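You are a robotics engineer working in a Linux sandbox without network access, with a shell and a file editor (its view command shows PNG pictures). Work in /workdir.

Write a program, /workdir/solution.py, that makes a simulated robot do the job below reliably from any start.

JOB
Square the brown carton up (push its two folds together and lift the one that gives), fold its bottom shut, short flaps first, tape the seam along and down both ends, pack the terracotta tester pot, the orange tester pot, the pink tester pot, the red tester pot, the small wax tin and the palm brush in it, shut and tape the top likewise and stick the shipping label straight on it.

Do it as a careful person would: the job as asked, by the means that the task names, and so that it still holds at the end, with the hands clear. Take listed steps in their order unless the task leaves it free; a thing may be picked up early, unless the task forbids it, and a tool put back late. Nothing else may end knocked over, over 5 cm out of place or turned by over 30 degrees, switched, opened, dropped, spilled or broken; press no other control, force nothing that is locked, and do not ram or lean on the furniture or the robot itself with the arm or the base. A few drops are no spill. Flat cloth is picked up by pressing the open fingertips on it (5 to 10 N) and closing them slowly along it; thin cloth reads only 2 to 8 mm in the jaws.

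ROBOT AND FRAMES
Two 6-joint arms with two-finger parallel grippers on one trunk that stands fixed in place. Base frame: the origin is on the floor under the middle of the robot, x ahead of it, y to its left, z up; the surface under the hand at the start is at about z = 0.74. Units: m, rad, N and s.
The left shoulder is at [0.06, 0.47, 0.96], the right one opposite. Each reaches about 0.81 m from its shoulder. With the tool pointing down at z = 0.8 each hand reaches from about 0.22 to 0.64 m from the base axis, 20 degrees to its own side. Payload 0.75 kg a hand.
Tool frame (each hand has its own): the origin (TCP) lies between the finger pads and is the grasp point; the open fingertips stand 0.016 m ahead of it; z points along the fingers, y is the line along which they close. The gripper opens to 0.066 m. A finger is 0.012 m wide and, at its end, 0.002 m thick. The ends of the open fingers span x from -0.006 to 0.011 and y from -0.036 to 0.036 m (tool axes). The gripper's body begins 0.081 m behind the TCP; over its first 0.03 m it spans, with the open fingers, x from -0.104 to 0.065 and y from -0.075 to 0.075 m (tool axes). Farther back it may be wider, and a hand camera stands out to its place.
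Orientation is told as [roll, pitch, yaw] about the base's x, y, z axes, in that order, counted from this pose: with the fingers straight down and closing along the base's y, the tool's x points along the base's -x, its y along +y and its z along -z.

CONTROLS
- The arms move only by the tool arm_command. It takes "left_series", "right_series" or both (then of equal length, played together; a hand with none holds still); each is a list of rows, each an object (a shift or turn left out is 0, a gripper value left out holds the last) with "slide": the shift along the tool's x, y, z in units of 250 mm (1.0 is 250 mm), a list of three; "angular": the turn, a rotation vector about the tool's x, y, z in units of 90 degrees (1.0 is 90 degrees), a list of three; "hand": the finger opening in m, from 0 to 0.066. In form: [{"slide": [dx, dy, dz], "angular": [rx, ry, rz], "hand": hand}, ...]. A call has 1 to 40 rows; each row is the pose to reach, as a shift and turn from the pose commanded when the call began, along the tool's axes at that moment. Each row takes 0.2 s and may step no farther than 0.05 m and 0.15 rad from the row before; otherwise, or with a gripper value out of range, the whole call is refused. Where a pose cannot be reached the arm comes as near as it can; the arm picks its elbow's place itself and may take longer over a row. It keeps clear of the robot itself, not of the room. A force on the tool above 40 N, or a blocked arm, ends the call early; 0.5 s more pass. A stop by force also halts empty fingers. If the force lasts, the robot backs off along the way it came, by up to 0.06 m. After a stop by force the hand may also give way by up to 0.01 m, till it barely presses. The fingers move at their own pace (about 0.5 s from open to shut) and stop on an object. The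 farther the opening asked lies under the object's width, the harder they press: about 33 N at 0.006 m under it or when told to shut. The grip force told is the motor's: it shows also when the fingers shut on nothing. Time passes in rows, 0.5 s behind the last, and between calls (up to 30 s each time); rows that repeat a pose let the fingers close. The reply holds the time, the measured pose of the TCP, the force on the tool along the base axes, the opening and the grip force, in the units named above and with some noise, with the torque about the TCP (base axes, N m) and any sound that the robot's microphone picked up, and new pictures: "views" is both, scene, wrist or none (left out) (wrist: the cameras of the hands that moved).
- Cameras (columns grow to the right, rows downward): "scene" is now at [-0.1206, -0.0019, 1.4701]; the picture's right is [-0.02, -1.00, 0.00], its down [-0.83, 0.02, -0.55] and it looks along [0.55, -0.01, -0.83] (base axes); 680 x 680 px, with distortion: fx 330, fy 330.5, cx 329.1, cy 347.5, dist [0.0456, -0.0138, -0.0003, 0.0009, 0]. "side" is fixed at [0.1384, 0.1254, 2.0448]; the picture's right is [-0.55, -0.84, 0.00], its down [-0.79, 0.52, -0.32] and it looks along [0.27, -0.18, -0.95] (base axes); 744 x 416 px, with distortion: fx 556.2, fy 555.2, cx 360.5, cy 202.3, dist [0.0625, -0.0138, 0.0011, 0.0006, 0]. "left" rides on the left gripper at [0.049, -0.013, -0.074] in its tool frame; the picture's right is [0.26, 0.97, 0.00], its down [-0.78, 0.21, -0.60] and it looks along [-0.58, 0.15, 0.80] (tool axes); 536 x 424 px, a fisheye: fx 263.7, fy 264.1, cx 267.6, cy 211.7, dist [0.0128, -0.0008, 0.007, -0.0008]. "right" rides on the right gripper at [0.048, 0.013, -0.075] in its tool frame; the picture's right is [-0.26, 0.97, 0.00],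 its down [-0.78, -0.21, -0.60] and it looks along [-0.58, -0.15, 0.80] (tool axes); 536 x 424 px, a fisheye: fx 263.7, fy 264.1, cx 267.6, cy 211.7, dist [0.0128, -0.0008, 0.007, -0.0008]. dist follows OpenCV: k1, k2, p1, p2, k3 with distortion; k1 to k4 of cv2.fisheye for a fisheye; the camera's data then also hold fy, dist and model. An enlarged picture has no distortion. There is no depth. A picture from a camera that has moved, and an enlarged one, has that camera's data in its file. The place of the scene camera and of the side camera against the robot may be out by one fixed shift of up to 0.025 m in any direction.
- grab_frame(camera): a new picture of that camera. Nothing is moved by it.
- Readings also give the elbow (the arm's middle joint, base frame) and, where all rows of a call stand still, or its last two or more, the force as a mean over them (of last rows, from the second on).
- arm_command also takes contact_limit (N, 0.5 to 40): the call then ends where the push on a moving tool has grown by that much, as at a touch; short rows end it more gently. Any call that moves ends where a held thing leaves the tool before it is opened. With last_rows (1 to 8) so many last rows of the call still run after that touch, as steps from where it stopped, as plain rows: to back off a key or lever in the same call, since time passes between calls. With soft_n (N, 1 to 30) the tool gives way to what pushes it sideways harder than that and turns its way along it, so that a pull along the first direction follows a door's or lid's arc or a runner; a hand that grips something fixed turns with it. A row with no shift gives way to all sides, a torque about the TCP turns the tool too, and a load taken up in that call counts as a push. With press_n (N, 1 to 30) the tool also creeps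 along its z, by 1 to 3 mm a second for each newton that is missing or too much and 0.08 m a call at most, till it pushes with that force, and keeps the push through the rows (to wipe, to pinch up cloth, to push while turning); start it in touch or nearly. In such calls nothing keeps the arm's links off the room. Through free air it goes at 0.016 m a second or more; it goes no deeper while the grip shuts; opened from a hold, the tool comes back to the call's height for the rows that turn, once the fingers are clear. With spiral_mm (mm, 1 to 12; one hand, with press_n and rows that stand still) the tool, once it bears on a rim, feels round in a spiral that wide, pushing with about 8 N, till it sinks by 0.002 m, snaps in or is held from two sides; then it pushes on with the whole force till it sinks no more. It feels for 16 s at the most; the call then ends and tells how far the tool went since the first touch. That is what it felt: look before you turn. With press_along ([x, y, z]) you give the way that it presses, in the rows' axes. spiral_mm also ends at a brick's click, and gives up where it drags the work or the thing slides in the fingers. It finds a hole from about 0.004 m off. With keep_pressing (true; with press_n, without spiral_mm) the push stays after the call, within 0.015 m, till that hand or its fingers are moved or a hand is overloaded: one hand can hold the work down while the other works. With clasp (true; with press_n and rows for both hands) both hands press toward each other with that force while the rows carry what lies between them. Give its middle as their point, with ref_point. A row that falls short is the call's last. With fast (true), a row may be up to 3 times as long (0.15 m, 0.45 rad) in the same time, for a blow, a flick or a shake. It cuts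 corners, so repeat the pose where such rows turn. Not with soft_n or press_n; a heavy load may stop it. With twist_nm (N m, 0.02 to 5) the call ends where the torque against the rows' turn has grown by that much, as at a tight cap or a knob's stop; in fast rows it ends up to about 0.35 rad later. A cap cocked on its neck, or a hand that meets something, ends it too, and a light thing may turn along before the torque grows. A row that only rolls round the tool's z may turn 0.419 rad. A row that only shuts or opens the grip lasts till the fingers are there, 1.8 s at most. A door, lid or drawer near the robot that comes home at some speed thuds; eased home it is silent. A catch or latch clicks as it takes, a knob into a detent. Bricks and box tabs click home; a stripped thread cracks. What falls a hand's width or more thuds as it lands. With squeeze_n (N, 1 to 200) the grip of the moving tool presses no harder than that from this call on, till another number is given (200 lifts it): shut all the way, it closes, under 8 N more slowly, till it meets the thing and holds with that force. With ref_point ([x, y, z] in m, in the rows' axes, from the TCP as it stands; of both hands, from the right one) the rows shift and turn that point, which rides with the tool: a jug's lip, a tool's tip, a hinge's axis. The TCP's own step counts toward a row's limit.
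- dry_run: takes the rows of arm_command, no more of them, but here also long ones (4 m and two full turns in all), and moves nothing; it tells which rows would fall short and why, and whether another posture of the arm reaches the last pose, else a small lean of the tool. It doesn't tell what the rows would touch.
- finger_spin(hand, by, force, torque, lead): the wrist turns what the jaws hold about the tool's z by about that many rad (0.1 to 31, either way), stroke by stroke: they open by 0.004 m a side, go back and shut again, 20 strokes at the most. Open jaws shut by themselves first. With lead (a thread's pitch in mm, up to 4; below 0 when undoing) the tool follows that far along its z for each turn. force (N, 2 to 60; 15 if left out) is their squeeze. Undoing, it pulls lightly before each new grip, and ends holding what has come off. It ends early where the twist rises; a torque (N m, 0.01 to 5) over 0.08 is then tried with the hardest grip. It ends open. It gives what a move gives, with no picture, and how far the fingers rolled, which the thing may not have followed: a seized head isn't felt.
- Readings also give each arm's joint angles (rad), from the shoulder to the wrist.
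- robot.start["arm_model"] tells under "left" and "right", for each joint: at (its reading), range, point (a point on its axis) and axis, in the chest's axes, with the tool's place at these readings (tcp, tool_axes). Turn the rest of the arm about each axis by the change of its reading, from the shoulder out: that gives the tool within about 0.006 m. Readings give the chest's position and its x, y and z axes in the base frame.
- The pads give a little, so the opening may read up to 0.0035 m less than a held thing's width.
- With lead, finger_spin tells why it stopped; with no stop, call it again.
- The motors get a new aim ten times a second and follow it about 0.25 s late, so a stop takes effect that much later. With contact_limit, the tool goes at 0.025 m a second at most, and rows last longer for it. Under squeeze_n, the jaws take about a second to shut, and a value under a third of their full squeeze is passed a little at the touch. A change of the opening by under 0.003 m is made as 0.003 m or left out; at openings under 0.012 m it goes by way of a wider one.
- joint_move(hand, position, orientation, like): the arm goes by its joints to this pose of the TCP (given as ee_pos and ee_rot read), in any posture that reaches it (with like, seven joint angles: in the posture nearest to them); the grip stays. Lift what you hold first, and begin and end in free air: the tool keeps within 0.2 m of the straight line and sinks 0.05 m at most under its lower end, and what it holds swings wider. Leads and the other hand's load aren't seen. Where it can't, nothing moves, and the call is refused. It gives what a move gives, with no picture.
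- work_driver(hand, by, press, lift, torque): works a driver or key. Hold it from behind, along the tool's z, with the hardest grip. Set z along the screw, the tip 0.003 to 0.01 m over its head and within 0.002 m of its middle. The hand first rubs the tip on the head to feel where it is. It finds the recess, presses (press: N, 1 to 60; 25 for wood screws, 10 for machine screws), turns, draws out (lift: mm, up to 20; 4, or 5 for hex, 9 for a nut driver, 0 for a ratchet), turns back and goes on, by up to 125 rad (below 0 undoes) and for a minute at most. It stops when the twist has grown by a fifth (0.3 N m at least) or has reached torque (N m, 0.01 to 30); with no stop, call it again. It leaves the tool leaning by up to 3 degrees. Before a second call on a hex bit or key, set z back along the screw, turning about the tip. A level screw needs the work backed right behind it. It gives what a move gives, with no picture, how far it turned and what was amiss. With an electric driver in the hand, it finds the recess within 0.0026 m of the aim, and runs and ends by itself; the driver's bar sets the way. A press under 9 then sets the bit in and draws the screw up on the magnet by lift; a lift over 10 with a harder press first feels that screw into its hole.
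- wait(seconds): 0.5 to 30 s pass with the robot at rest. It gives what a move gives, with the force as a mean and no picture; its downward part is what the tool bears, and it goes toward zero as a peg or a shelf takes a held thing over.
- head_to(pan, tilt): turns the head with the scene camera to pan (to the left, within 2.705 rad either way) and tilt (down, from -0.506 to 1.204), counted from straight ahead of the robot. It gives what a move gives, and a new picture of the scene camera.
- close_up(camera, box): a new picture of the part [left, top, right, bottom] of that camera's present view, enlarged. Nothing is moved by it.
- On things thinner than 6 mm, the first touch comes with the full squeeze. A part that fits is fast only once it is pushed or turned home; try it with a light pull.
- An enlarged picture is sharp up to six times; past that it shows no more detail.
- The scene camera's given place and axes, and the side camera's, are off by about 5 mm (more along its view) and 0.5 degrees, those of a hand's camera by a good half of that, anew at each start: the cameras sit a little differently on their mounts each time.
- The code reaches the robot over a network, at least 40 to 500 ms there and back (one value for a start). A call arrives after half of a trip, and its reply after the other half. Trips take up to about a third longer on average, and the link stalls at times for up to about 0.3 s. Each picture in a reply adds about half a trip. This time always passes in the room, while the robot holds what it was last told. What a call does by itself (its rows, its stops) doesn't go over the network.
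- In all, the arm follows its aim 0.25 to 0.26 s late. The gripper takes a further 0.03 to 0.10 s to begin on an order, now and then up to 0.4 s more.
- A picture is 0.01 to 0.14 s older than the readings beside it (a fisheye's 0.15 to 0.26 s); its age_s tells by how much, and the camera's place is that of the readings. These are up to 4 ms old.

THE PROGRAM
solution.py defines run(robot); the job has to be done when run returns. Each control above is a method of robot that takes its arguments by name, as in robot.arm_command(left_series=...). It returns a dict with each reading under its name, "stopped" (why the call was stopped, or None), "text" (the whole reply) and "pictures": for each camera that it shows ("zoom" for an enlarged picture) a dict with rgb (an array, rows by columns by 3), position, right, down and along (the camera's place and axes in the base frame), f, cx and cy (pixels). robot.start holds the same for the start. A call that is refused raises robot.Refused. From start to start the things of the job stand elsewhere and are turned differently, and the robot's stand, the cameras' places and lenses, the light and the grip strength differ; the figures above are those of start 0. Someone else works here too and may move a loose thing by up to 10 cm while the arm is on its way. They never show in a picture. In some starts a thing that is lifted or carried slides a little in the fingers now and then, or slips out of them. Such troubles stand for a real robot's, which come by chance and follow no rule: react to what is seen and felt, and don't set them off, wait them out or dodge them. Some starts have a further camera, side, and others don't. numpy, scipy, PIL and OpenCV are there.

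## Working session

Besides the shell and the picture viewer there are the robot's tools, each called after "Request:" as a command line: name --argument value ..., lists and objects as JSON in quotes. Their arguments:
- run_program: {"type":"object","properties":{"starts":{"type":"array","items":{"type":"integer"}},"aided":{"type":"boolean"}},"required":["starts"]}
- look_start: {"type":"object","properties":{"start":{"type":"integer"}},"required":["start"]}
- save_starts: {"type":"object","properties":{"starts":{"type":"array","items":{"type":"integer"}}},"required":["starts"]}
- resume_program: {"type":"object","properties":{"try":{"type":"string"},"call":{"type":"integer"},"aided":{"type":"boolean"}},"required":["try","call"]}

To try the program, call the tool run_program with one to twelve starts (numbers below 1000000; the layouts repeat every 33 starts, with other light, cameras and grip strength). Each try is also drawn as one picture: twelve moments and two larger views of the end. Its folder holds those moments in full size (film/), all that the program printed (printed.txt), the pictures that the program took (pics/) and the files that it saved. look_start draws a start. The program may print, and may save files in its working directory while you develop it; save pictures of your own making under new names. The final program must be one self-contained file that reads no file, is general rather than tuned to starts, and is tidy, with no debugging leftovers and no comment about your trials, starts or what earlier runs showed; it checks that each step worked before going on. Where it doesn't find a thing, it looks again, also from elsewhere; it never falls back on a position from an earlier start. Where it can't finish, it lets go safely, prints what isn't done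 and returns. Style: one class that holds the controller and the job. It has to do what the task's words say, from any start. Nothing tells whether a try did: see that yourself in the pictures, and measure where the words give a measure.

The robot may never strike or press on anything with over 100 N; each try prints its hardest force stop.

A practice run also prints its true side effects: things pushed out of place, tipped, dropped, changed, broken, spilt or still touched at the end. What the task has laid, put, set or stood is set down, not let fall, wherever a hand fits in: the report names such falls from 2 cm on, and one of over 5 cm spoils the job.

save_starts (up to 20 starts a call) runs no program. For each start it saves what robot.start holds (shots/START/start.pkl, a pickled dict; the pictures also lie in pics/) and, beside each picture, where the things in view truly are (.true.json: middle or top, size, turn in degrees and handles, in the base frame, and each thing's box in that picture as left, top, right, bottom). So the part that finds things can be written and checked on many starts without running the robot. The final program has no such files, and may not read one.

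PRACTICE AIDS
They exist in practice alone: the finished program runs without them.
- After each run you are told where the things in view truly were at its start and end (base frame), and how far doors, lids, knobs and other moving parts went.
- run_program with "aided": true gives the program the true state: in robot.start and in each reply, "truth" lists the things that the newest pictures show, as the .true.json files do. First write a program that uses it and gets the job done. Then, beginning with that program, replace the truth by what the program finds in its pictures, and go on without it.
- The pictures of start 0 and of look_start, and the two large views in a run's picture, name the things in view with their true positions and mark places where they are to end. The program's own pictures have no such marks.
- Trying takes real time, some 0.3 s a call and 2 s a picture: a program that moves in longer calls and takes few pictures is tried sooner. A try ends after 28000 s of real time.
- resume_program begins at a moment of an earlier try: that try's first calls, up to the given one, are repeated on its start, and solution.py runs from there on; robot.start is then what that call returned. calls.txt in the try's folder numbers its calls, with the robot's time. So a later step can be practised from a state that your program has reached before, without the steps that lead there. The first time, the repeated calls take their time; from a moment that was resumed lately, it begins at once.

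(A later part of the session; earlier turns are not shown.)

```bash
cd /workdir && cat src/30_ctrl.py src/70_job.py
```

```text
class CartonJob:
    """The controller of the two arms and the steps of the job."""

    def __init__(self, robot):
        self.robot = robot
        self.now = robot.start
        self.errors = dict.fromkeys(CAMERAS, Errors(np.zeros(6), np.zeros(6), np.zeros(3)))
        self.aim = {hand: self.pose(hand) for hand in HANDS}
        self.sent = dict(self.aim)
        self.q = {hand: self.joints(hand) for hand in HANDS}
        self.way = {hand: np.zeros(6) for hand in HANDS}
        self.push = {hand: np.zeros(3) for hand in HANDS}
        self.trim = {hand: np.zeros(3) for hand in HANDS}
        self.contact, self.felt = dict.fromkeys(HANDS, TIP), np.zeros(3)
        self.heard, self.tables, self.lens = [], {}, None
        self.things, self.packed, self.box, self.filled = {}, [], [], np.zeros(len(PLACES))
        self.carried, self.slipped, self.upset = None, None, False
        self.flat = self.gun = self.label = self.in_hand = self.rim = self.axis = None

    # ------------------------------------------------------------------ moving

    def call(self, name, **arguments):
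        reply = getattr(self.robot, name)(**arguments)
        if "left_ee_pos" in reply:
            self.now = reply
        for line in reply["text"].splitlines():
            self.heard += line[7:].split(", ") if line.startswith("heard: ") else []
        return reply

    def take_hold(self):
        """Commands each hand to where it is, so that the commanded pose is known."""
        for hand in HANDS:
            self.start_afresh(hand)
            self.set_joints(hand)

    def start_afresh(self, hand):
        self.aim[hand], self.sent[hand] = self.pose(hand), self.read_pose(hand)
        self.q[hand] = self.joints(hand) + self.errors[hand].joints
        self.way[hand], self.push[hand], self.trim[hand] = np.zeros(6), np.zeros(3), np.zeros(3)

    def joints(self, hand):
        return np.delete(self.now[hand + "_joint angles"], 2) * JOINT_SIGN[hand]

    def read_pose(self, hand):
        angles = self.now[hand + "_ee_rot"]
        return vec(*self.now[hand + "_ee_pos"]), Rotation.from_euler("xyz", angles).as_matrix() @ TOOL_DOWN

    def pose(self, hand):
        """Where the TCP truly is."""
        return corrected(hand, self.joints(hand), self.errors[hand], *self.read_pose(hand))

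    def pose_at(self, hand, q):
        p, R = arm_chain(hand, q)[:2]
        return p + self.errors[hand].base, R

    def postures(self, hand, p, R):
        return postures(hand, p - self.errors[hand].base, R)

    def opening(self, hand):
        return self.now[hand + "_opening"]

    def held_back(self, hand):
        """How far the tool's working point rests from where it was sent."""
        (p, R), (aim_p, aim_R) = self.pose(hand), self.aim[hand]
        return p - aim_p + (R - aim_R) @ self.contact[hand]

    def rows_for(self, paths, speed, spin):
        """Cuts the hands' waypoints (place, axes, opening, push; None keeps) into rows that are played together."""
        rows = {hand: [] for hand in paths}
        at = {hand: (*self.aim[hand], None, self.push[hand]) for hand in paths}
        for points in zip(*paths.values()):
            legs, count = {}, 1
            for hand, point in zip(paths, points):
                p, R, opening, push = (*point, None, None)[:4]
                p = at[hand][0] if p is None else np.asarray(p, float)
                R = at[hand][1] if R is None else R
                push = at[hand][3] if push is None else push + np.zeros(3)
                legs[hand] = (p - at[hand][0], rotvec(at[hand][1].T @ R), opening, push - at[hand][3])
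                count = max(count, np.linalg.norm(legs[hand][0]) / min(0.2 * speed, 0.034),
                            np.linalg.norm(legs[hand][1]) / min(0.2 * spin, 0.105), np.linalg.norm(legs[hand][3]) / 2)
            count = int(np.ceil(count - 1e-6))
            for hand, (shift, twist, opening, more) in legs.items():
                p, R, _, push = at[hand]
                rows[hand] += [(p + t * shift, R @ Rotation.from_rotvec(t * twist).as_matrix(), opening, push + t * more)
                               for t in np.linspace(0, 1, count + 1)[1:]]
                at[hand] = rows[hand][-1]
        return rows

    def led_rows(self, hand, rows):
        """The rows, each with the pose to command so that the lagging joints arrive there, the joints' way and their angles."""
        q, way, led = self.q[hand], self.way[hand], []
        for p, R, opening, push, *given in rows:
            nxt = given[0] if given else eased_joints(hand, p + self.trim[hand] - self.errors[hand].base, R, q)
            if joint_margin(nxt) < min(0.01, joint_margin(q)):
                raise RuntimeError(f"the {hand} hand can't reach {np.round(p, 3)}")
            way, q = np.clip(way + (nxt - q) / 0.002, -1, 1), nxt
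            ask = q - self.errors[hand].joints - joint_lag(hand, q, way, -push, self.contact[hand])
            led.append(Row(arm_chain(hand, ask)[:2], (p, R), opening, push, way, q))
        return led

    def short_rows(self, led):
        """Splits the rows that step farther than the robot allows."""
        short = {hand: [] for hand in led}
        for rows in zip(*led.values()):
            froms = [short[hand][-1].sent if short[hand] else self.sent[hand] for hand in led]
            count = int(max(steps_between(start, row.sent, 0.048, 0.145) for start, row in zip(froms, rows))) + 1
            for hand, start, row in zip(led, froms, rows):
                short[hand] += [row._replace(sent=between(start, row.sent, t)) for t in np.linspace(0, 1, count + 1)[1:]]
        return short

    def play(self, rows, **options):
        """Sends the rows; raises where the robot stops short."""
        led = self.short_rows({hand: self.led_rows(hand, rows[hand]) for hand in rows})
        while any(led.values()):
            count = min([40] + [k for hand in led for k, row in enumerate(led[hand][:40])
                                if np.linalg.norm(rotvec(self.sent[hand][1].T @ row.sent[1])) > 2.8])
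            series = {}
            for hand in led:
                p, R = self.sent[hand]
                series[hand + "_series"] = [
                    {"slide": (R.T @ (row.sent[0] - p) / 0.25).tolist(), "angular": (rotvec(R.T @ row.sent[1]) / (np.pi / 2)).tolist(),
                     **({} if row.opening is None else {"hand": float(row.opening)})} for row in led[hand][:count]]
            reply = self.call("arm_command", **series, **options)
            for hand in led:
                self.sent[hand], self.aim[hand], _, self.push[hand], self.way[hand], self.q[hand] = led[hand][:count][-1]
                del led[hand][:count]
            short = [hand for hand in led if f"{hand} hand out of reach" in reply["text"]
                     and steps_between(self.pose(hand), self.aim[hand], 0.015, 0.08) > 1]
            if reply["stopped"] or short:
                for hand in short or HANDS:
                    self.start_afresh(hand)
                raise RuntimeError(reply["stopped"] or f"the {short[0]} hand fell short")

    def follow(self, paths, speed=0.15, spin=0.5, rest=0, **options):
        rows = self.rows_for(paths, speed, spin)
        self.play({hand: series + series[-1:] * rest for hand, series in rows.items()}, **options)

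    def make_up(self, hand):
        """From now on commands a hand farther by as much as it rests short."""
        self.trim[hand] = np.clip(self.trim[hand] - np.clip(self.held_back(hand), -0.01, 0.01), -0.02, 0.02)
        self.follow({hand: [(None, None)]}, rest=1)

    def ease(self, hand):
        self.trim[hand] = np.zeros(3)
        self.felt = self.felt * (hand == "left")

    def move(self, hand, p=None, R=None, opening=None, push=None, **options):
        self.follow({hand: [(p, R, opening, push)]}, **options)

    def shift(self, hand, by, **options):
        self.move(hand, self.aim[hand][0] + by, **options)

    def grip(self, hand, opening, **options):
        self.move(hand, opening=opening, rest=2, **options)

    def posture_for(self, hand, path):
        """The joint angles at a path's first waypoint from which the arm follows it best, and how well."""
        rated = [(min(path_margin(hand, q, path), 0.3) - 0.01 * np.abs(q - self.q[hand]).sum(), q)
                 for q in self.postures(hand, *path[0][:2])]
        return max(rated, key=lambda entry: entry[0], default=(-1.0, None))

    def best_of(self, hand, paths):
        return max(paths, key=lambda path: self.posture_for(hand, path)[0])

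    def raised(self, hand, q, lift):
        """The joint angles with the TCP higher; where that is out of reach, the whole arm is raised at its shoulder."""
        p, R = self.pose_at(hand, q)
        for higher in self.postures(hand, p + lift * Z, R)[:1]:
            return np.r_[higher[:3], q[3:]] if joint_margin(np.r_[higher[:3], q[3:]]) > 0.01 else q
        return q - 2 * lift * np.eye(6)[1]

    def swing(self, paths, opening=None, speed=0.2, over=()):
        """Takes hands through free air, and over blocks, to the first waypoints of their paths, evenly in their joints."""
        for hand, path in paths.items():
            start, end = self.q[hand], self.posture_for(hand, path)[1]
            if joint_margin(end) < 0.01:
                raise RuntimeError(f"the {hand} hand can't reach {np.round(path[0][0], 3)}")
            steps = np.linspace(start, end, int(np.abs(end - start).max() / 0.08) + 2)
            poses = [self.pose_at(hand, q) for q in steps]
            sunk = np.linspace(poses[0][0][2], poses[-1][0][2], len(steps)) - [p[2] for p, _ in poses]
            lifts = np.maximum(sunk, maximum_filter1d([lift_over(*pose, over) for pose in poses], 3))
            steps = [self.raised(hand, q, lift) for q, lift in zip(steps, lifts)] + [end]
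            self.lead_joints(hand, steps[int(lifts[0] == 0):len(lifts) + int(lifts[-1] > 0)], opening, speed)
            self.set_joints(hand)

    def lead_joints(self, hand, steps, opening=None, speed=0.2, spin=0.6):
        """Leads an arm through joint angles; the forearm doesn't roll while the wrist passes its straight posture."""
        self.ease(hand)
        steps = np.array([self.q[hand], *steps])
        bend = steps[:, 4] - self.errors[hand].joints[4]
        if bend[0] * bend[-1] < 0:
            straight = np.abs(bend) < 0.2
            straight[[0, -1]] = False
            roll = np.interp(0, *(column[np.argsort(bend)] for column in (bend, steps[:, 3])))
            steps[straight, 5] += steps[straight, 3] - roll
            steps[straight, 3] = roll
        rows = []
        for start, end in zip(steps, steps[1:]):
            count = max(steps_between(arm_chain(hand, start), arm_chain(hand, end), min(0.2 * speed, 0.034), min(0.2 * spin, 0.105)),
                        np.abs(end - start).max() / 0.2)
            rows += [(*self.pose_at(hand, q), opening, self.push[hand], q) for q in np.linspace(start, end, int(count) + 2)[1:]]
        self.play({hand: rows})

    def set_joints(self, hand):
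        """Ends the drift that rows gather, by a joint move to the pose that is commanded already."""
        p, R = self.sent[hand]
        try:
            self.call("joint_move", hand=hand, position=p.tolist(),
                      like=np.insert((self.q[hand] - self.errors[hand].joints) * JOINT_SIGN[hand], 2, 0).tolist(),
                      orientation=Rotation.from_matrix(R @ TOOL_DOWN).as_euler("xyz").tolist())
        except self.robot.Refused:
            self.q[hand] = min(self.postures(hand, *self.aim[hand]), key=lambda q: np.abs(q - self.joints(hand)).sum(), default=self.q[hand])

    def approach(self, paths, opening=None, over=(), **options):
        """Swings to the paths' first waypoints and follows the others."""
        self.swing(paths, opening, over=over)
        self.follow({hand: path[1:] for hand, path in paths.items()}, **options)

    # ------------------------------------------------------------------ the job

    def put_back(self, hand, name, place, R):
        """Sets a carried thing down where it was taken from; notes one that slipped out over the box."""
        p = self.aim[hand][0]
        over_box = clearance(level_of(p, TABLE)[None], self.box_ground()) < 0.05
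        self.slipped, self.upset = name if over_box else None, True
        try:
            if self.opening(hand) > 0.02:
                self.shift(hand, lift_over(*self.aim[hand], self.box_ground()) * Z, speed=0.08)
                self.put(hand, name, place, R)
        finally:
            self.carried = None

    def let_go(self, hand):
        """Sets down what a hand holds and takes it clear."""
        if hand == "right" and self.in_hand and self.opening(hand) > 0.01:
            self.raise_gun()
            self.put_gun_back()
            return self.park(hand)
        if self.carried and self.carried[0] == hand:
            self.put_back(*self.carried)
        self.contact[hand] = TIP
        self.in_hand = None if hand == "right" else self.in_hand
        self.ease(hand)
        p, R = self.aim[hand]
        clear = p - 0.06 * max(0.7 + R[2, 2], 0) * R[:, 2]
        for goal in (clear + 0.01 * Z, level_of(clear, max(p[2], 0.96))):
            with contextlib.suppress(RuntimeError):
                self.move(hand, goal, opening=min(self.opening(hand) + 0.008, OPEN), push=0, speed=0.08, squeeze_n=200)
        self.park(hand)

    def attempt(self, step, *arguments, hands=HANDS, tries=3):
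        """Runs a step; after a trouble the hands let go and it begins anew."""
        for left in range(tries)[::-1]:
            try:
                return step(*arguments)
            except RuntimeError as trouble:
                if not left:
                    raise
                print(f"{trouble}; trying again")
                for hand in hands:
                    self.let_go(hand)

    def look_round(self):
        self.survey()
        self.find_gun()
        self.find_label()

    def square_up(self, pokes):
        self.rim, self.box = None, []
        self.make_room()
        self.open_carton(next(pokes))
        if abs(self.find_box([0] * 4, 0, lying=True)[0]) > 15:
            raise RuntimeError("the carton didn't stay square")

    def set_upright(self, lower):
        """Stands the lying carton in the work place, on its lower flaps or on its shut bottom."""
        self.stand_up(self.rim, self.axis, level_of(WORK, TABLE + HEIGHT / 2 + (FLAP if lower == 0 else 0.002)), heading(WORK[2]))
        self.park()
        self.rim, self.axis = level_of(WORK, TABLE), heading(WORK[2])
        self.find_box([0] * 4, lower)

    def shut(self, lower):
        self.fold_short_flaps()
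        self.fold_long_flaps()
        self.hold_seam()
        self.park("right")
        self.find_box([90] * 4, lower)

    def begin_taping(self):
        self.take_gun()
        self.start_strip()

    def tape(self, lower):
        """Lays a strip over the held seam, and another one where that isn't whole."""
        for again in range(3):
            if again:
                self.swing({"left": [reaching("left", self.on_box(-0.2, 0, 0.08), 70)], "right": [self.over_seam(-0.01, 0.09)]}, OPEN)
                self.press_seam()
                self.hold_seam()
                self.park("right")
                self.find_box([90] * 4, lower)
            self.attempt(self.begin_taping, hands=["right"], tries=4)
            try:
                self.finish_strip()
            except RuntimeError as trouble:
                print(trouble)
                self.let_go("left")
            self.let_go("right")
            if self.strip_whole():
                return
        raise RuntimeError("the tape doesn't lie as it should")

    def turn_over(self):
        self.lay_down(level_of(ON_SIDE, TABLE + WIDTH / 2 + CARD), heading(ON_SIDE[2]))
        self.park()
        self.rim, self.axis = level_of(ON_SIDE, TABLE), heading(ON_SIDE[2])
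        self.find_box([0] * 4, lying=True)
        self.set_upright(None)

    def pack_things(self):
        for _ in range(4 * len(THINGS)):
            self.park()
            self.find_box([0] * 4)
            self.find_things()
            if not self.things:
                return
            self.pack(next(name for name in THINGS if name in self.things))
        raise RuntimeError("a thing stays out of the right hand's reach")

    def steps(self):
        return {"finding the carton, the tape gun and the label": [self.take_hold, lambda: self.attempt(self.look_round)],
                "squaring the carton up": [lambda: self.attempt(self.square_up, itertools.cycle((0.009, 0.0105, 0.0075, 0.012)), tries=8)],
                "folding the bottom shut": [lambda: self.set_upright(0), lambda: self.shut(0)],
                "taping the bottom": [lambda: self.tape(0)],
                "packing": [self.turn_over, lambda: self.attempt(self.pack_things, tries=8)],
                "shutting the top": [lambda: self.shut(None)],
                "taping the top": [lambda: self.tape(None)],
                "labelling": [lambda: self.attempt(self.stick_label), self.check_label]}

    def work(self):
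        steps = self.steps()
        try:
            for name in list(steps):
                for part in steps[name]:
                    part()
                del steps[name]
            print("The carton is packed, taped and labelled.")
        except (RuntimeError, self.robot.Refused) as trouble:
            print(f"Stopped, as {trouble}. Not done: {'; '.join(steps)}.")
            for hand in HANDS:
                with contextlib.suppress(RuntimeError, self.robot.Refused):
                    self.let_go(hand)
```

```bash
cd /workdir && cat src/40_look.py src/45_carry.py
```

```text
    # ------------------------------------------------------------------ looking

    def view_of(self, camera, picture):
        view = dict(picture, camera=camera, q=self.joints(camera) if camera in HANDS else None, table=self.tables.get(camera))
        return set_place(view, self.errors)

    def look(self, camera):
        return self.view_of(camera, self.call("grab_frame", camera=camera)["pictures"][camera])

    def look_close(self, point, size):
        """An enlarged scene picture, about size wide at the point."""
        lens = set_place(self.lens, self.errors)
        middle, half = project(lens, point), lens["f"] * size / 2 / ((point - lens["p"]) @ lens["R"][:, 2])
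        box = np.clip(np.r_[middle - half, middle + half], 0, lens["rgb"].shape[0]).astype(int)
        return self.view_of("scene", self.call("close_up", camera="scene", box=box.tolist())["pictures"]["zoom"])

    def turn_head(self, pan, tilt):
        self.lens = self.view_of("scene", self.call("head_to", pan=pan, tilt=tilt)["pictures"]["scene"])
        self.lens["table"] = self.tables.setdefault("scene", table_colour(self.lens))
        return self.lens

    def park(self, *hands, over=()):
        self.swing({hand: [PARKED[hand]] for hand in hands or HANDS}, OPEN, over=over)

    def survey_poses(self, hand, middle, count):
        """Poses, as unlike each other as can be, from which the hand's camera sees the flat carton."""
        found = []
        for toward, tilt, roll in itertools.product(range(0, 360, 20), (5, 20, 35, 50), range(0, 360, 20)):
            sight = slant(heading(toward), tilt)
            R = frame(sight, heading(roll)) @ turn(Y, 22)
            p = middle - 0.36 * sight - R @ HAND_CAMERA
            wrist = p - WRIST_TO_TCP * R[:, 2]
            q = (postures(hand, p, R) + [None])[0]
            if p[2] > 0.88 and 0.25 < p[0] < 0.56 and 0.18 < wrist[0] < 0.56 and joint_margin(q) > 0.25 and q[4] > 0.37:
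                if abs(q[3]) < 1.3 and abs(q[5]) < 2.2 and abs(wrist[1] + SHOULDER[hand][1]) > 0.3:
                    found.append((q * [2, 2, 2, 1, 1.5, 0.7], (p, R)))
        spots = np.array([spot for spot, _ in found])
        chosen = [int(np.linalg.norm(spots - spots.mean(axis=0), axis=1).argmin())]
        while len(chosen) < count:
            chosen.append(int(np.linalg.norm(spots[:, None] - spots[chosen], axis=2).min(axis=1).argmax()))
        return [found[k][1] for k in sorted(chosen, key=lambda k: spots[k][5])]

    def survey(self):
        """Finds the flat carton and calibrates the arms and the cameras on it."""
        self.park()
        for pan, tilt in ((HEAD_PAN, HEAD_TILT), (0.2, 1.0), (-0.6, 0.9)):
            self.flat = find_flat(self.turn_head(pan, tilt), self.arms())
            if self.flat is not None:
                break
        else:
            raise RuntimeError("the flat carton is not to be seen")
        if pan != HEAD_PAN:
            self.turn_head(HEAD_PAN, HEAD_TILT)
        views = [self.find_flat()]
        place = self.flat
        for hand in HANDS:
            for goal in self.survey_poses(hand, level_of(place, TABLE), 6):
                self.swing({hand: [goal]})
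                views.append(self.look(hand))
            self.tables[hand] = np.median([table_colour(view) for view in views[-6:]], axis=0)
            self.park(hand)
        self.check_flat()
        self.flat, errors = calibrate([dict(view, table=table_colour(view)) for view in views], place)
        for hand in HANDS:
            self.q[hand] = self.q[hand] + errors[hand].joints - self.errors[hand].joints
        self.errors = errors
        self.aim = {hand: self.pose_at(hand, self.q[hand]) for hand in HANDS}

    # ------------------------------------------------------------------ finding things

    def arms(self):
        return [part for hand in HANDS for part in arm_parts(hand, self.joints(hand) + self.errors[hand].joints, self.opening(hand))]

    def hiding(self):
        """What hides parts of the table."""
        return self.arms() + self.box

    def find_flat(self):
        for size in (0.62, 1.3):
            view = self.look_close(level_of(self.flat, TABLE), size)
            place = find_flat(view, self.arms())
            if place is not None:
                self.flat = place
                return view
        raise RuntimeError("the flat carton is not to be seen")

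    def check_flat(self):
        before = self.flat
        self.find_flat()
        if np.abs((self.flat - before) * (1, 1, 0.003)).max() > 0.004:
            raise RuntimeError("the flat carton was moved")

    def table_views(self, z):
        """Top views, at a level, of the table's left and right parts."""
        return [top_view(self.look_close(middle, 0.8), middle, 0.7, 0.002, self.hiding()) for middle in (vec(0.5, 0.08, z), vec(0.5, -0.5, z))]

    def searches(self, z, *hands):
        """Top views of the table: first the scene camera's, then one by one those from the hands' cameras."""
        yield self.table_views(z)
        for hand, place in LOOKOUTS:
            if hand in hands:
                middle = level_of(place, z)
                self.swing({hand: [looking(middle, bearing(middle - SHOULDER[hand]), 15, 0.34)]}, OPEN, over=self.hurdles())
                view = self.look(hand)
                self.park(hand, over=self.hurdles())
                yield [top_view(view, middle, 0.5, 0.002, self.box)]

    def seek(self, tops, model, others, size, least=0.45):
        """Looks closely at the likeliest places of a model on the table, and strikes them off, till it fits at one. Gives the fit and its view."""
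        def likeliest(top):
            return search(top, model, [np.r_[top["grid"].mean(axis=(0, 1))[:2], other] for other in others], True)

        view = tops[0]["view"]
        for _ in range(4):
            score, guess = max(map(likeliest, tops), key=lambda entry: entry[0])
            if score + 0.1 < least:
                break
            middle = level_of(guess, tops[0]["grid"][0, 0, 2])
            source = (view, self.box) if view["camera"] in HANDS else (self.look_close(middle, max(1.2 * size, 0.3)), self.hiding())
            close = top_view(source[0], middle, size, size / 300, source[1])
            found, quality = fit([close], model, guess, (0.01, 0.01, 1.8 / size)[:len(guess)])
            self.quality = (score, quality)
            for top in tops:
                struck = sum(painted(top, model(guess)).values()) > 0
                for seen in top["seen"].values():
                    seen[struck] = 0
            if quality > least:
                return found, close
        return None, None

    def find_fixture(self, name, hand, level, *sought):
        for tops in self.searches(level, hand):
            found = self.seek(tops, *sought)[0]
            if found is not None:
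                return found
        raise RuntimeError(f"the {name} is not to be seen")

    def find_gun(self):
        self.gun = self.find_fixture("tape gun", "right", GUN_LEVEL, lambda x: gun_parts(*gun_pose(x)), range(-180, 180, 10), 0.42)

    def find_label(self):
        self.label = self.find_fixture("label", "left", LABEL_LEVEL, feeder_parts, range(-80, 91, 10), 0.26, 0.6)

    def spot_thing(self, tops, name, missing):
        """Notes a thing like the named one that shows in top views, standing or lying, and strikes it off the missing ones."""
        def model(place):
            return thing_parts(name, place, tops[0]["view"]["p"])

        place, top = self.seek(tops, model, [()] + list(range(0, 360, 30)) * self.upset, 0.14)
        if place is not None:
            if name in PAINTS:
                paint = np.median(top["tones"][painted(top, model(place))["paint"] * top["seen"]["paint"] > 0], axis=0)
                name = min(set(missing) & set(PAINTS), key=lambda name: np.linalg.norm(paint[1:] - PAINTS[name]))
            missing.remove(name)
            self.things[name] = place

    def find_things(self):
        """Finds the things that are still to be packed; one that the box hides is taken to be where it was last seen."""
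        missing = [name for name in THINGS if name not in self.packed]
        for tops in self.searches(TABLE + 0.04, *HANDS):
            for name in list(missing):
                self.spot_thing(tops, name, missing)
            if set(missing) <= set(self.things):
                return
        name = next(name for name in missing if name not in self.things)
        if name != self.slipped:
            raise RuntimeError(f"the {name} is not to be seen")
        print(f"The {name} slipped into the box.")
        self.packed.append(name)

    def confirm(self, hand, name, model, guess, level, size):
        """Fits a model anew to the picture of a hand that is over it."""
        top = top_view(self.look(hand), level_of(guess, level), size, size / 330)
        place, quality = fit([top], model, guess, (0.01, 0.01, 1.6 / size)[:len(guess)], (12, 8, 6, 4, 3, 2))
        self.quality = quality
        if quality < 0.35 or np.linalg.norm((place - guess)[:2]) > 0.015:
            raise RuntimeError(f"the {name} is not where it was")
        return place

    def find_box(self, upper, lower=None, lying=False):
        """Fits the box, with its flaps about at the given angles, or shut below. Gives its skew and its upper flaps' angles."""
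        height = WIDTH / 2 + CARD if lying else HEIGHT / 2 + (FLAP if lower == 0 else 0.001)

        def model(x):
            parts = carton_parts(x[3], x[4:], [90 if lower is None else lower] * 4)
            level = height * cos(x[3]) if lying else height
            return placed(parts, level_of(x, TABLE + level), turn(Z, x[2]) @ turn(X, 90 * lying))

        middle = level_of(self.rim, TABLE + 1.4 * height)
        hidden, guess = self.arms() + gun_parts(*gun_pose(self.gun)), np.r_[middle[:2], bearing(self.axis), 0, upper]
        for size in (0.5, 0.8):
            view = self.look_close(middle, size)
            if size > 0.5:
                turns = [guess + yaw * np.eye(8)[2] for yaw in range(-48, 49, 6)]
                guess = search(top_view(view, middle, size, 0.004, hidden), model, turns)[1]
            x, quality = fit([top_view(view, level_of(guess, middle[2]), 0.5, 0.0012, hidden)], model, guess,
                             [0.02, 0.02, 10, 15 if lying else 3] + [1 if angle == 90 else 8 for angle in upper],
                             (16, 12, 8, 8, 6, 4, 4, 3, 2, 2))
            self.quality = quality
            if quality > 0.7:
                self.rim, self.axis = level_of(x, TABLE + height + (not lying) * HEIGHT / 2), heading(x[2])
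                self.box = model(x)
                return x[3], x[4:]
        raise RuntimeError("the carton isn't as it should be")

    # ------------------------------------------------------------------ moving the things

    def box_ground(self, flaps=FLAP):
        return [] if self.rim is None else [block(self.rim, self.rim[2] + flaps, CARD, (LENGTH / 2, WIDTH / 2), self.axis)]

    def fixtures(self):
        """The label's feeder and the tape gun as it lies, as blocks."""
        (roller, G), ahead = gun_pose(self.gun), heading(self.label[2])
        return [block(self.label + 0.014 * ahead, LABEL_LEVEL, 0, (0.072, 0.06), ahead), block(roller + G @ GUN_ROLL, 0.797, 0.054),
                block(roller + G @ vec(-0.23, 0.0345, 0), 0.785, 0, (0.065, 0.011), G[:, 0]),
                block(roller + G @ vec(-0.03, 0.015, 0), 0.795, 0.02, (0.03, 0), G @ heading(-27))]

    def thing_ground(self, name):
        thing, place = THINGS[name], self.things[name]
        if len(place) == 2:
            return block(place, TABLE + thing.height, thing.width / 2)
        return block(place, TABLE + thing.width, 0, (thing.height / 2, thing.width / 2), heading(place[2]))

    def hurdles(self, but=None):
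        return self.box_ground() + self.fixtures() + [self.thing_ground(name) for name in self.things if name != but]

    @staticmethod
    def holding(name, place, R, up=0.0):
        """A waypoint that has the pads at the grip of a thing, so far above a place on the table."""
        level = THINGS[name].grip[1] if len(place) == 2 else THINGS[name].width / 2
        return level_of(place, TABLE + level + up) - R @ PAD, R

    @staticmethod
    def gape(name):
        return min(OPEN, THINGS[name].width + 0.015)

    def grasp(self, hand, name, place, tilt, rise, slack=18):
        """The best axes of the tool, at a tilt, with which a hand can come down on a thing and lift it; None if there are none."""
        rated, others = [], self.hurdles(name) + [PLATFORM]
        for aside in range(-180, 180, 6):
            toward = bearing(level_of(place, 0) - SHOULDER[hand]) + aside
            askew = 0 if len(place) == 2 else abs(wrap(toward - place[2], 180))
            if askew <= slack:
                path = [self.holding(name, place, leaning(toward, tilt), up) for up in (rise, 0)]
                reach = min((path_margin(hand, q, path) for q in postures(hand, *path[0])[:1]), default=-1.0)
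                room = clearance(hand_points(*path[1], self.gape(name)), others) if reach > 0.03 else 0.0
                if room > 0.003:
                    rated.append((min(room, 0.02) / 0.02 + min(reach, 0.2) / 0.4 - abs(aside) / 400 - askew / 40, path[0][1]))
        return max(rated, key=lambda entry: entry[0], default=(0, None))[1]

    def pick(self, hand, name, R, rise):
        """Takes a thing by its grip, once the hand's camera has seen it there."""
        thing, over, place = THINGS[name], self.hurdles(), self.things.pop(name)
        self.approach({hand: [self.holding(name, place, R, up) for up in (max(rise, 0.09), 0.06)]}, self.gape(name), over)
        self.make_up(hand)
        eye = self.aim[hand][0] + R @ HAND_CAMERA
        place = self.confirm(hand, name, lambda x: thing_parts(name, x, eye), place, TABLE + thing.height / 2, 0.2)
        self.follow({hand: [self.holding(name, place, R, 0.035)]}, speed=0.08)
        self.make_up(hand)
        self.follow({hand: [self.holding(name, place, R)]}, speed=0.06)
        self.grip(hand, 0.0, squeeze_n=22)
        if not thing.grip[0] - 0.009 < self.opening(hand) < thing.width + 0.006:
            raise RuntimeError(f"the fingers missed the {name}")
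        self.carried, self.slipped = (hand, name, place, R), None
        self.ease(hand)
        self.follow({hand: [self.holding(name, place, R, 0.02)]}, speed=0.05)
        self.follow({hand: [self.holding(name, place, R, rise)]}, speed=0.12)

    def lower(self, hand, name, place, R, rise, floor=0.0):
        """Takes a held thing over a place and lowers it till it rests; gives the height at which it does."""
        def at(up):
            return self.holding(name, place, R, up)

        self.swing({hand: [at(rise), at(floor)]}, speed=0.15, over=self.hurdles())
        self.make_up(hand)
        for up in (0.075, 0.055, 0.04, 0.025, 0.012, 0.002):
            if floor + up < rise:
                self.follow({hand: [at(floor + up)]}, speed=0.08 if up > 0.07 else 0.04)
                if up > 0.07:
                    self.make_up(hand)
                elif self.held_back(hand)[2] > 0.007:
                    up += self.held_back(hand)[2]
                    self.follow({hand: [at(floor + up - 0.002)]})
                    break
        return floor + up

    def release(self, hand, name, rise):
        if self.opening(hand) < 0.02:
            raise RuntimeError(f"the {name} was lost")
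        self.grip(hand, THINGS[name].width + 0.009, squeeze_n=200)
        self.carried = None
        self.shift(hand, rise * Z, speed=0.1)
        self.ease(hand)

    def put(self, hand, name, place, R):
        self.release(hand, name, 0.09 - self.lower(hand, name, place, R, 0.035))
        self.things[name] = place

    def free_spots(self, name, zones):
        """Places on the bare table, clear of zones, where a thing can stand or lie as it does."""
        others = self.hurdles(name)
        leftmost = max([self.label[1] + 0.03] + [place[1] for place in self.things.values()])
        turns = [()] if len(self.things[name]) == 2 else range(0, 180, 20)
        for top in self.table_views(TABLE):
            bare = cv2.blur(top["seen"]["table"], (33, 33))[::10, ::10] > 0.9
            for spot in top["grid"][::10, ::10][bare]:
                if 0.285 < spot[0] < 0.62 and spot[1] < leftmost and clearance(spot[None], zones) > 0 and clearance(spot[None], others) > 0.05:
                    yield from (np.r_[spot[:2], yaw] for yaw in turns)

    def shift_thing(self, name, spots):
        """Sets a thing on the first of the spots that a hand can take it to."""
        ways = [(hand, tilt, self.grasp(hand, name, self.things[name], tilt, 0.09)) for hand in HANDS for tilt in (15, 30, 38, 46)]
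        for spot in spots:
            for hand, tilt, taking in ways:
                putting = None if taking is None else self.grasp(hand, name, spot, tilt, 0.09, 3)
                if putting is not None:
                    self.pick(hand, name, taking, 0.035)
                    self.put(hand, name, spot, putting)
                    return self.park(hand, over=self.hurdles())
        raise RuntimeError(f"no hand can move the {name} aside")
```

```bash
cd /workdir && cat src/50_square.py src/55_flaps.py src/65_pack.py
```

```text
    # ------------------------------------------------------------------ squaring the carton up

    def tip_of(self, hand):
        p, R = self.pose(hand)
        return p + R @ TIP

    def flat_way(self, place):
        """The ground that the flat carton sweeps on its way to a place, with that where the box is worked on, as blocks."""
        way = [self.flat + t * vec(*(place - self.flat)[:2], wrap(place[2] - self.flat[2])) for t in np.linspace(0.15, 1, 7)]
        return [block(at, 1.0, 0, ((LENGTH + WIDTH) / 2, HEIGHT / 2 + FLAP), heading(at[2])) for at in way]

    def rate_place(self, place):
        """What speaks against squaring the carton at a place, and the things that are in the way of it."""
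        left, right, corner = fold_holds(place)
        paths = {"left": [left(-0.012, 0.1), left(-0.012, 0), left(SHOVE, 0.01, 50)],
                 "right": [right(0.392, 0.1), right(0.39, 0), corner(55, 0), corner(95, 0, slid=SHOVE), corner(133, 0, slid=SHOVE, tilt=0)]}
        pinch = [wall_hold(1, level_of(place + 0.03 * heading(place[2]), TABLE + WIDTH / 2), heading(place[2]), 0, 0.02)]
        reach = min(max([-1] + [path_margin(hand, q, path) for q in postures(hand, *path[0][:2])])
                    for hand, path in [*paths.items(), ("right", pinch)])
        if reach < 0.05:
            return np.inf, []
        lowest = [left(-0.012, 0), left(0.03, 0.009, 30), left(0.06, 0.009, 38), right(0.39, 0)]
        hands = np.concatenate([hand_points(*waypoint[:2], 0.04) for waypoint in lowest])
        way = self.flat_way(place)
        outlines = np.concatenate([outline(ground) for ground in way])
        room = min(clearance(np.r_[hands, outlines], self.fixtures()), max(outline(way[0])[:, 0].max(), 0.6) + 0.01 - outlines[:, 0].max())
        names = [name for name, spot in self.things.items() if clearance(hands, [self.thing_ground(name)]) < 0.016
                 or clearance(level_of(spot, TABLE)[None], way + WORK_GROUND) < THINGS[name].width / 2 + 0.025]
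        return len(names) + abs(place[2] + 72) / 15 + 5 * max(0.2 - reach, 0) + 400 * max(0.01 - room, 0) + 20 * max(0.35 - left(0, 0)[0][0], 0), names

    def make_room(self):
        """Chooses where to square the carton, takes the things out of the way and drags it there."""
        self.find_flat()
        self.find_things()
        places = [vec(*(vec(x, y, 0) + (LENGTH + WIDTH) / 2 * heading(yaw))[:2], yaw)
                  for x in np.arange(0.32, 0.41, 0.02) for y in np.arange(-0.1, 0.07, 0.015) for yaw in (-64, -72, -80)]
        place = min(places, key=lambda place: self.rate_place(place)[0] + np.linalg.norm((place - self.flat)[:2]))
        zones = [(*ground[:3], 0.055, 1.0) for ground in self.flat_way(place) + WORK_GROUND]
        zones += [block(place - 0.235 * heading(place[2]), 1.0, 0.095), block(place + 0.22 * heading(place[2]), 1.0, 0.11),
                  block(self.gun - 0.04 * heading(self.gun[2]), 1.0, 0.11)]
        for name in sorted(self.rate_place(place)[1], key=lambda name: self.things[name][1]):
            spots = self.free_spots(name, zones)
            self.shift_thing(name, sorted(spots, key=lambda spot: np.linalg.norm(spot[:2] - self.things[name][:2])))
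        self.move_flat(place)

    def move_flat(self, place):
        """Drags and turns the flat carton by turns, so that it keeps to the straight way."""
        start, angle, behind = self.flat, max(abs(wrap(place[2] - self.flat[2])), 1), 1
        for _ in range(30):
            self.find_flat()
            left = wrap(place[2] - self.flat[2])
            behind = np.clip((abs(left) - 16) / angle, 0, behind)
            shift = level_of(place + behind * (start - place) - self.flat, 0)
            if np.linalg.norm(shift) > (0.03 if abs(left) > 4 else 0.008) and abs(left) < behind * angle + 18:
                self.drag_flat(shift * min(0.055 / np.linalg.norm(shift), 1))
            elif abs(left) > 4:
                self.turn_flat(np.clip(left, -16, 16))
            else:
                return
            self.park("right", over=self.hurdles())
        raise RuntimeError("the flat carton didn't follow the hand")

    def drag_flat(self, shift):
        """The right fingertips press on the flat carton's middle and slide it."""
        def right(t, up, push=None):
            return tipped(level_of(self.flat, TABLE + FLAT_TOP + up) + t * shift, TOOL_DOWN, 0.01, push)

        self.approach({"right": [right(0, 0.1), right(0, 0.01)]}, 0.01, self.hurdles())
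        self.follow({"right": [right(0, 0, -6 * Z), right(0, 0, 2.5 * unit(shift) - 6 * Z), right(1, 0), right(1, 0),
                               right(1, 0, -6 * Z), right(1, 0.01, 0), right(1, 0.06)]}, speed=0.05)

    def turn_flat(self, angle):
        """The right fingertips push the flat carton's edge near one end, so that it turns about a point near the other."""
        def pushes(end, tilt):
            side, axes = -end * np.sign(angle), turn(Z, self.flat[2])
            pivot = level_of(self.flat, TABLE) - end * 0.09 * axes[:, 0]
            return [reaching("right", pivot + turn(Z, t * angle * (1 if end > 0 else 0.55)) @ axes @ vec(end * 0.23, side * (HEIGHT / 2 + FLAP + gap), up), tilt, 0.0)
                    for t, gap, up in ((0, 0.022, 0.1), (0, 0.02, 0.002), (0, 0.004, 0.002), (0.5, 0.004, 0.002),
                                       (1, 0.004, 0.002), (1, 0.015, 0.003), (1, 0.018, 0.06))]

        def rating(path):
            points = np.concatenate([hand_points(*waypoint[:2], 0.0) for waypoint in path[1:5]])
            room = clearance(points, [PLATFORM] + self.hurdles())
            return min(self.posture_for("right", path)[0], 5 * room, 0.63 - path[1][0][0], 0.1)

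        path = max((pushes(end, tilt) for tilt in (5, 20, 35) for end in (1, -1)), key=rating)
        self.approach({"right": path[:2]}, 0.0, self.hurdles(), speed=0.1)
        self.follow({"right": path[2:]}, speed=0.05)

    def open_carton(self, poke):
        """Pushes the folds together, lifts the raised one, and bends the walls past square so that they stay."""
        def on_top(angle, push, up=0.0):
            return corner(angle, 0, -0.003 - up, SHOVE, push=-push * Z, tilt=-3)

        left, right, corner = fold_holds(self.flat)
        self.swing({"left": [left(-0.012, 0.1), left(-0.01, 0), left(SHOVE, 0, 50)],
                    "right": [right(0.392, 0.1), right(0.38, 0), right(0.33, 0.16), right(0.22, 0.12)]}, 0.03)
        self.check_flat()
        self.follow({"left": [left(-0.012, 0.02), left(-0.01, 0.003)], "right": [right(0.39, 0.02), right(0.388, 0.004)]}, speed=0.08)
        self.follow({"left": [left(-0.01, 0.001, push=-3 * Z)], "right": [right(0.388, 0.001, push=-3 * Z)]}, speed=0.03)
        floor = self.tip_of("left")[2] - TABLE
        level = self.tip_of("right")[2] - TABLE - abs(self.pose("right")[1][2, 1]) * 0.015 + poke
        corner = fold_holds(self.flat, level)[2]
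        self.follow({"left": [left(-0.01, floor, push=0), left(-0.004, floor)],
                     "right": [right(0.388, level, push=0), right(0.381, level)]}, speed=0.03)
        self.follow({"left": [left(0.004, floor)], "right": [corner(2, 0.042)]}, speed=0.04)
        self.follow({"right": [corner(9, 0.042), corner(16, 0.03), corner(24, 0.018), corner(35, 0.008), corner(45, 0.006)]}, speed=0.04)
        if (self.tip_of("right") - self.tip_of("left")) @ heading(self.flat[2]) > 0.353:
            self.follow({"right": [corner(angle, -0.004) for angle in (35, 20, 2)] + [right(0.395, level), right(0.395, 0.1)]}, speed=0.04)
            raise RuntimeError("the folds didn't give")
        self.follow({"left": [left(slid - 0.002, floor + rise, tilt) for slid, rise, tilt in
                              ((0.004, 0, 20), (0, 0.009, 22), (0.03, 0.009, 30), (0.06, 0.009, 38), (0.09, 0.009, 46), (SHOVE, 0.009, 50))],
                     "right": [corner(angle, 0.004, down, slid) for angle, down, slid in
                               ((55, 0.002, 0), (56, 0.002, 0), (66, 0.004, 0.03), (76, 0.006, 0.06), (86, 0.006, 0.09), (95, 0.006, SHOVE))]},
                    speed=0.05)
        self.follow({"right": [corner(100, 0.004, 0.006, SHOVE, push=-6 * Z), on_top(100, 7)]})
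        self.follow({"left": [left(SHOVE - 0.04, 0.02, 50), left(SHOVE - 0.06, 0.08, 45), left(SHOVE - 0.16, 0.2, 20)]})
        self.follow({"right": [on_top(110, 6), on_top(120, 4), on_top(127, 3), on_top(133, 2.5)]}, speed=0.05)
        self.call("wait", seconds=30)
        self.follow({"right": [on_top(125, 0), on_top(115, 0), on_top(105, 0, 0.004), on_top(100, 0, 0.06)]}, speed=0.05)
        self.rim, self.axis = level_of(self.flat + 0.03 * heading(self.flat[2]), TABLE), heading(self.flat[2])
        self.park()

    # ------------------------------------------------------------------ turning the carton

    def lay_down(self, to_centre, to_axis):
        """Clasps the box between level fingertips, off its middle so that its weight helps, and lays it on its far side."""
        def clasp(side, at, axis, angle, gap=0.0, push=CLASP, tilt=88):
            R = turn(axis, angle) @ leaning(bearing(-side * axis), tilt)
            spot = at + turn(axis, angle) @ (0.008 * Z - 0.057 * np.cross(Z, axis))
            return tipped(spot + side * axis * (LENGTH / 2 + CARD + gap), R, 0.024, -side * axis * push)

        def midway(t):
            at = centre + t * (to_centre - centre)
            return vec(at[0], at[1], TABLE + 0.18), unit(self.axis + t * (to_axis - self.axis)), -75 * t

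        centre = self.on_box(0, 0, -HEIGHT / 2)
        stages = [(0.15, [(centre + 0.1 * Z, self.axis, 0, 0.04, 0, 70), (centre, self.axis, 0, 0.02, 0)]),
                  (0.04, [(centre, self.axis, 0, 0, 0), (centre, self.axis, 0)]),
                  (0.08, [*(midway(t) for t in np.linspace(0, 1, 7)), (to_centre + 0.03 * Z, to_axis, -75)]),
                  (0.04, [(to_centre, to_axis, -85)]),
                  (0.04, [(to_centre, to_axis, -90, 0, 0), (to_centre, to_axis, -90, 0.025, 0)]),
                  (0.15, [(to_centre + 0.1 * Z, to_axis, -90, 0.04, 0)])]
        paths = {hand: [clasp(side, *step) for _, stage in stages for step in stage] for hand, side in zip(HANDS, (-1, 1))}
        self.swing(paths, 0.024)
        for speed, stage in stages:
            self.follow({hand: [path.pop(0) for _ in stage] for hand, path in paths.items()}, speed=speed, spin=0.4)

    def stand_up(self, centre, along, to_centre, to_along):
        """Pinches the upper wall of the lying carton from its near end and stands it with that end up."""
        def midway(t):
            at = centre + t * (to_centre - centre)
            return vec(at[0], at[1], TABLE + 0.17), unit(along + t * (to_along - along)), -90 * t

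        def stages(lean):
            return [(0.15, [(centre + 0.1 * Z, along, 0, 0.115, 0.04, lean), (centre, along, 0, 0.11, 0.04, lean)]),
                    (0.08, [(centre, along, 0, 0.04, 0.04, lean / 2), (centre, along)]),
                    (0.1, [*(midway(t) for t in np.linspace(0, 1, 7)), (to_centre + 0.015 * Z, to_along, -90)]),
                    (0.03, [(to_centre, to_along, -90)]),
                    (0.1, [(to_centre, to_along, -90, 0.05, 0.03, 15), (to_centre, to_along, -90, 0.11, 0.03, 28)])]

        path = self.best_of("right", [[wall_hold(roll, *step) for _, stage in stages(lean) for step in stage]
                                      for lean in (0, -10, -20) for roll in (1, -1)])
        self.swing({"right": path}, 0.04)
        for number, (speed, stage) in enumerate(stages(0)):
            self.follow({"right": [path.pop(0) for _ in stage]}, speed=speed)
            if number in (1, 3):
                self.grip("right", 0.0 if number == 1 else 0.03)

    # ------------------------------------------------------------------ folding the flaps

    def on_box(self, along, across, up):
        """A point from the middle of the box's rim: toward its right end, toward its far side and upward."""
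        return self.rim + along * self.axis + across * np.cross(Z, self.axis) + up * Z

    def on_flap(self, outward, angle, radius, aside=0.0):
        """A point on the outer face of the flap that is hinged toward outward, and the push that folds it."""
        long = abs(outward @ self.axis) < 0.5
        hinge = self.rim + (LONG_HINGE * outward if long else SHORT_HINGE * outward - 0.004 * Z)
        inward = slant(-outward, 90 - angle)
        moment = (1.4 if long else 1.0) * np.interp(angle, (0, 15, 90), (0, 0.17, 0.23))
        return hinge + radius * slant(-outward, 180 - angle) - CARD / 2 * inward + aside, moment / radius * inward

    def fold_short_flaps(self):
        """Both hands fold a flap each; the right hand's open fingers end holding both down."""
        aside = 0.02 * np.cross(Z, self.axis)

        def left(angle, up=0.0):
            point, push = self.on_flap(-self.axis, angle, 0.068 - max(angle, 0) / 6000, aside)
            return reaching("left", point + (up + 0.003 * sin(angle)) * Z, 72 - max(angle, 0) * 0.09, 0.04, push)

        def right(angle, up=0.0):
            point, push = self.on_flap(self.axis, angle, 0.075, aside)
            R = turn(self.axis, -max(angle, 0) / 14) @ frame(slant(self.axis, max(angle, 0) / 16), -self.axis)
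            return tipped(point + OPEN / 2 * R[:, 1] + up * Z, R, OPEN, push)

        self.approach({"left": [left(-20, 0.05), left(-8)], "right": [right(-8, 0.04), right(-8)]})
        self.follow({"left": [left(angle) for angle in (0, 15, 30, 45, 60, 75, 90, 96, 96)],
                     "right": [right(angle) for angle in (0, 15, 30, 45, 58, 68, 76, 85, 96)]}, speed=0.05)
        self.follow({"left": [reaching("left", self.on_box(-0.11, 0.01, 0.025), 63, push=0),
                              reaching("left", self.on_box(-0.17, -0.02, 0.06), 80, 0.03)],
                     "right": [(None, None, None, -5.5 * Z)] * 2})

    def fold_long_flaps(self):
        """The left hand turns the near flap by its corner, the right hand pushes the far one and then both shut."""
        across, upright = np.cross(Z, self.axis), leaning(bearing(self.axis), 0)

        def left(angle, back=0.0, opening=None, push=None):
            R = turn(self.axis, -angle) @ leaning(bearing(self.axis), 80)
            point = self.on_flap(-across, angle, 0.064, -0.086 * self.axis)[0] + CARD / 2 * R[:, 1]
            return tipped(point - back * R[:, 2], R, opening, push)

        def right(angle, up=0.0):
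            point, push = self.on_flap(across, angle, np.interp(angle, (0, 60, 90), (0.073, 0.066, 0.05)), -0.01 * self.axis)
            return tipped(point - OPEN / 2 * across + up * Z, upright, OPEN, push)

        self.follow({"left": [left(0, 0.05, 0.03), left(0)]}, speed=0.1)
        self.grip("left", 0.0)
        self.follow({"left": [left(angle, push=-3 * Z) for angle in (15, 30)]}, speed=0.05)
        self.follow({"left": [left(angle, push=-3 * Z) for angle in (45, 55)]}, speed=0.05)
        self.follow({"right": [(self.aim["right"][0] + 0.02 * Z + 0.008 * across, None, 0.05, 0),
                               tipped(self.on_box(0.02, 0.04, 0.1), leaning(bearing(self.axis) + 90, 0))],
                     "left": [left(60), left(65)]})
        self.follow({"right": [right(-8, 0.03), right(-8)]})
        for angles in ((0, 15, 30), (45, 60, 68)):
            steps = [right(angle) for angle in angles]
            self.follow({"right": steps, "left": [left(65, push=-3 * Z - step[3] * [1, 1, 0] * 0.7) for step in steps]}, speed=0.05)
        self.follow({"left": [left(65, 0, 0.012, 0), left(65, 0.004), left(65, 0.06)]}, speed=0.08)
        self.press_seam()

    def over_seam(self, along, up, push=None):
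        return tipped(self.on_box(along, 0, up), leaning(bearing(self.axis), 0), OPEN, push)

    def press_seam(self):
        self.follow({"right": [self.over_seam(-0.01, 0.002, -12 * Z)]}, speed=0.04)

    # ------------------------------------------------------------------ packing

    def pack(self, name):
        """Sets a thing down in the emptiest place in the box; one that the right hand can't take is only brought nearer."""
        rise = HEIGHT + FLAP + 0.02
        taking = self.grasp("right", name, self.things[name], PACKING_TILT, rise)
        if taking is None:
            spots = sorted(self.free_spots(name, []), key=lambda spot: np.linalg.norm((self.on_box(-0.22, 0.05, 0))[:2] - spot[:2]))
            return self.shift_thing(name, (spot for spot in spots if self.grasp("right", name, spot, PACKING_TILT, rise, 6) is not None))
        self.pick("right", name, taking, rise)
        number = self.filled.argmin()
        along, across, toward = PLACES[number]
        place = np.r_[self.on_box(along, across, 0)[:2], self.carried[2][2:]]
        R = leaning(bearing(self.axis) + toward, PACKING_TILT)
        floor = max(FLOOR, TABLE + 0.038 - (self.holding(name, place, R)[0] + R @ PAD)[2])
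        up = self.filled[number] = self.lower("right", name, place, R, rise, floor)
        height = THINGS[name].height if len(place) == 2 else THINGS[name].width
        if up + height > HEIGHT:
            raise RuntimeError("something lies in the way in the box")
        self.release("right", name, rise - up)
        self.filled[number] += height
        self.packed.append(name)

    # ------------------------------------------------------------------ labelling

    def label_paths(self, aside, roll):
        """The left hand's waypoints for peeling the label off and for laying it, when it is pinched at an angle."""
        def peeling(along, up):
            point = level_of(self.label, LABEL_LEVEL + up) + (along - LABEL[0] / 2) * heading(self.label[2])
            return tipped(point, leaning(self.label[2] + aside, 78, roll))

        def laying(along, up, tilt, back=0.0):
            toward = bearing(self.axis) + aside
            return tipped(self.on_box(along, LABEL_ACROSS, up) - back * heading(toward), leaning(toward, tilt, roll))

        pinch = peeling(0.016, 0)
        near = [(pinch[0] - back * heading(self.label[2] + aside) + up * Z, pinch[1]) for back, up in ((0.06, 0.1), (0.04, 0.002))]
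        return (near + [pinch] + [peeling(*step) for step in ((0.016, 0.015), (0.022, 0.04), (0.022, 0.07), (-0.02, 0.11))],
                [laying(-0.035, 0.09, 78), laying(-0.033, 0.045, 78), laying(-0.04, 0.025, 76), laying(-0.042, 0.008, 72),
                 laying(-0.042, 0.012, 72), laying(-0.042, 0.014, 72, 0.032), laying(-0.042, 0.05, 72, 0.09)])

    def stick_label(self):
        """The left hand peels the label off by its free end and lays it; the right hand presses it on."""
        def rating(choice):
            peel, lay = self.label_paths(*choice)
            room = min(clearance(hand_points(*waypoint[:2], 0.024), self.box_ground(0)) for waypoint in peel)
            return min(self.posture_for("left", peel)[0], self.posture_for("left", lay)[0], 10 * room, 0.15) - abs(choice[0]) / 2000

        def right(along, across, up, push=None):
            return tipped(self.on_box(along, LABEL_ACROSS + across, up), leaning(bearing(self.axis) + 180, 8, 180), 0.02, push)

        self.find_label()
        peel, lay = self.label_paths(*max(itertools.product(range(-60, 31, 10), (90, -90)), key=rating))
        self.swing({"left": peel}, 0.024)
        self.follow({"left": peel[1:2]})
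        self.make_up("left")
        self.follow({"left": peel[2:3]}, speed=0.04)
        self.make_up("left")
        self.grip("left", 0.0)
        self.follow({"left": peel[3:]}, speed=0.04)
        self.swing({"left": lay})
        self.make_up("left")
        self.follow({"left": lay[1:4]}, speed=0.04)
        self.approach({"right": [right(0.02, 0, 0.06), right(0.02, 0, 0.012)]}, 0.02)
        self.follow({"right": [right(0.02, 0, 0.003, -6 * Z)]}, speed=0.03)
        self.move("left", *lay[4][:2], 0.01, rest=2)
        self.follow({"left": lay[5:]}, speed=0.04)
        self.park("left")
        for along in (0.042, 0, -0.042):
            self.follow({"right": [(self.aim["right"][0] + 0.012 * Z, None, None, 0)]
                         + [right(along, across, *step) for across in (-0.018, 0.018) for step in ((0.015, 0), (0.003, -6 * Z), (0.003,), (0.015, 0))]},
                        speed=0.04)
        self.park("right")

    def check_label(self):
        middle = self.on_box(0, LABEL_ACROSS, 0.002)
        top = top_view(self.look_close(middle, 0.3), middle, 0.26, 0.001, self.arms())
        place, quality = fit([top], lambda x: label_parts(level_of(x, middle[2]), x[2]), vec(*middle[:2], bearing(self.axis)), (0.02, 0.02, 10))
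        self.quality = (quality, place[2] - bearing(self.axis), level_of(place - middle, 0) @ turn(Z, bearing(self.axis)))
        if quality < 0.7 or abs(place[2] - bearing(self.axis)) > 6:
            raise RuntimeError("the label doesn't lie straight on the box")
```

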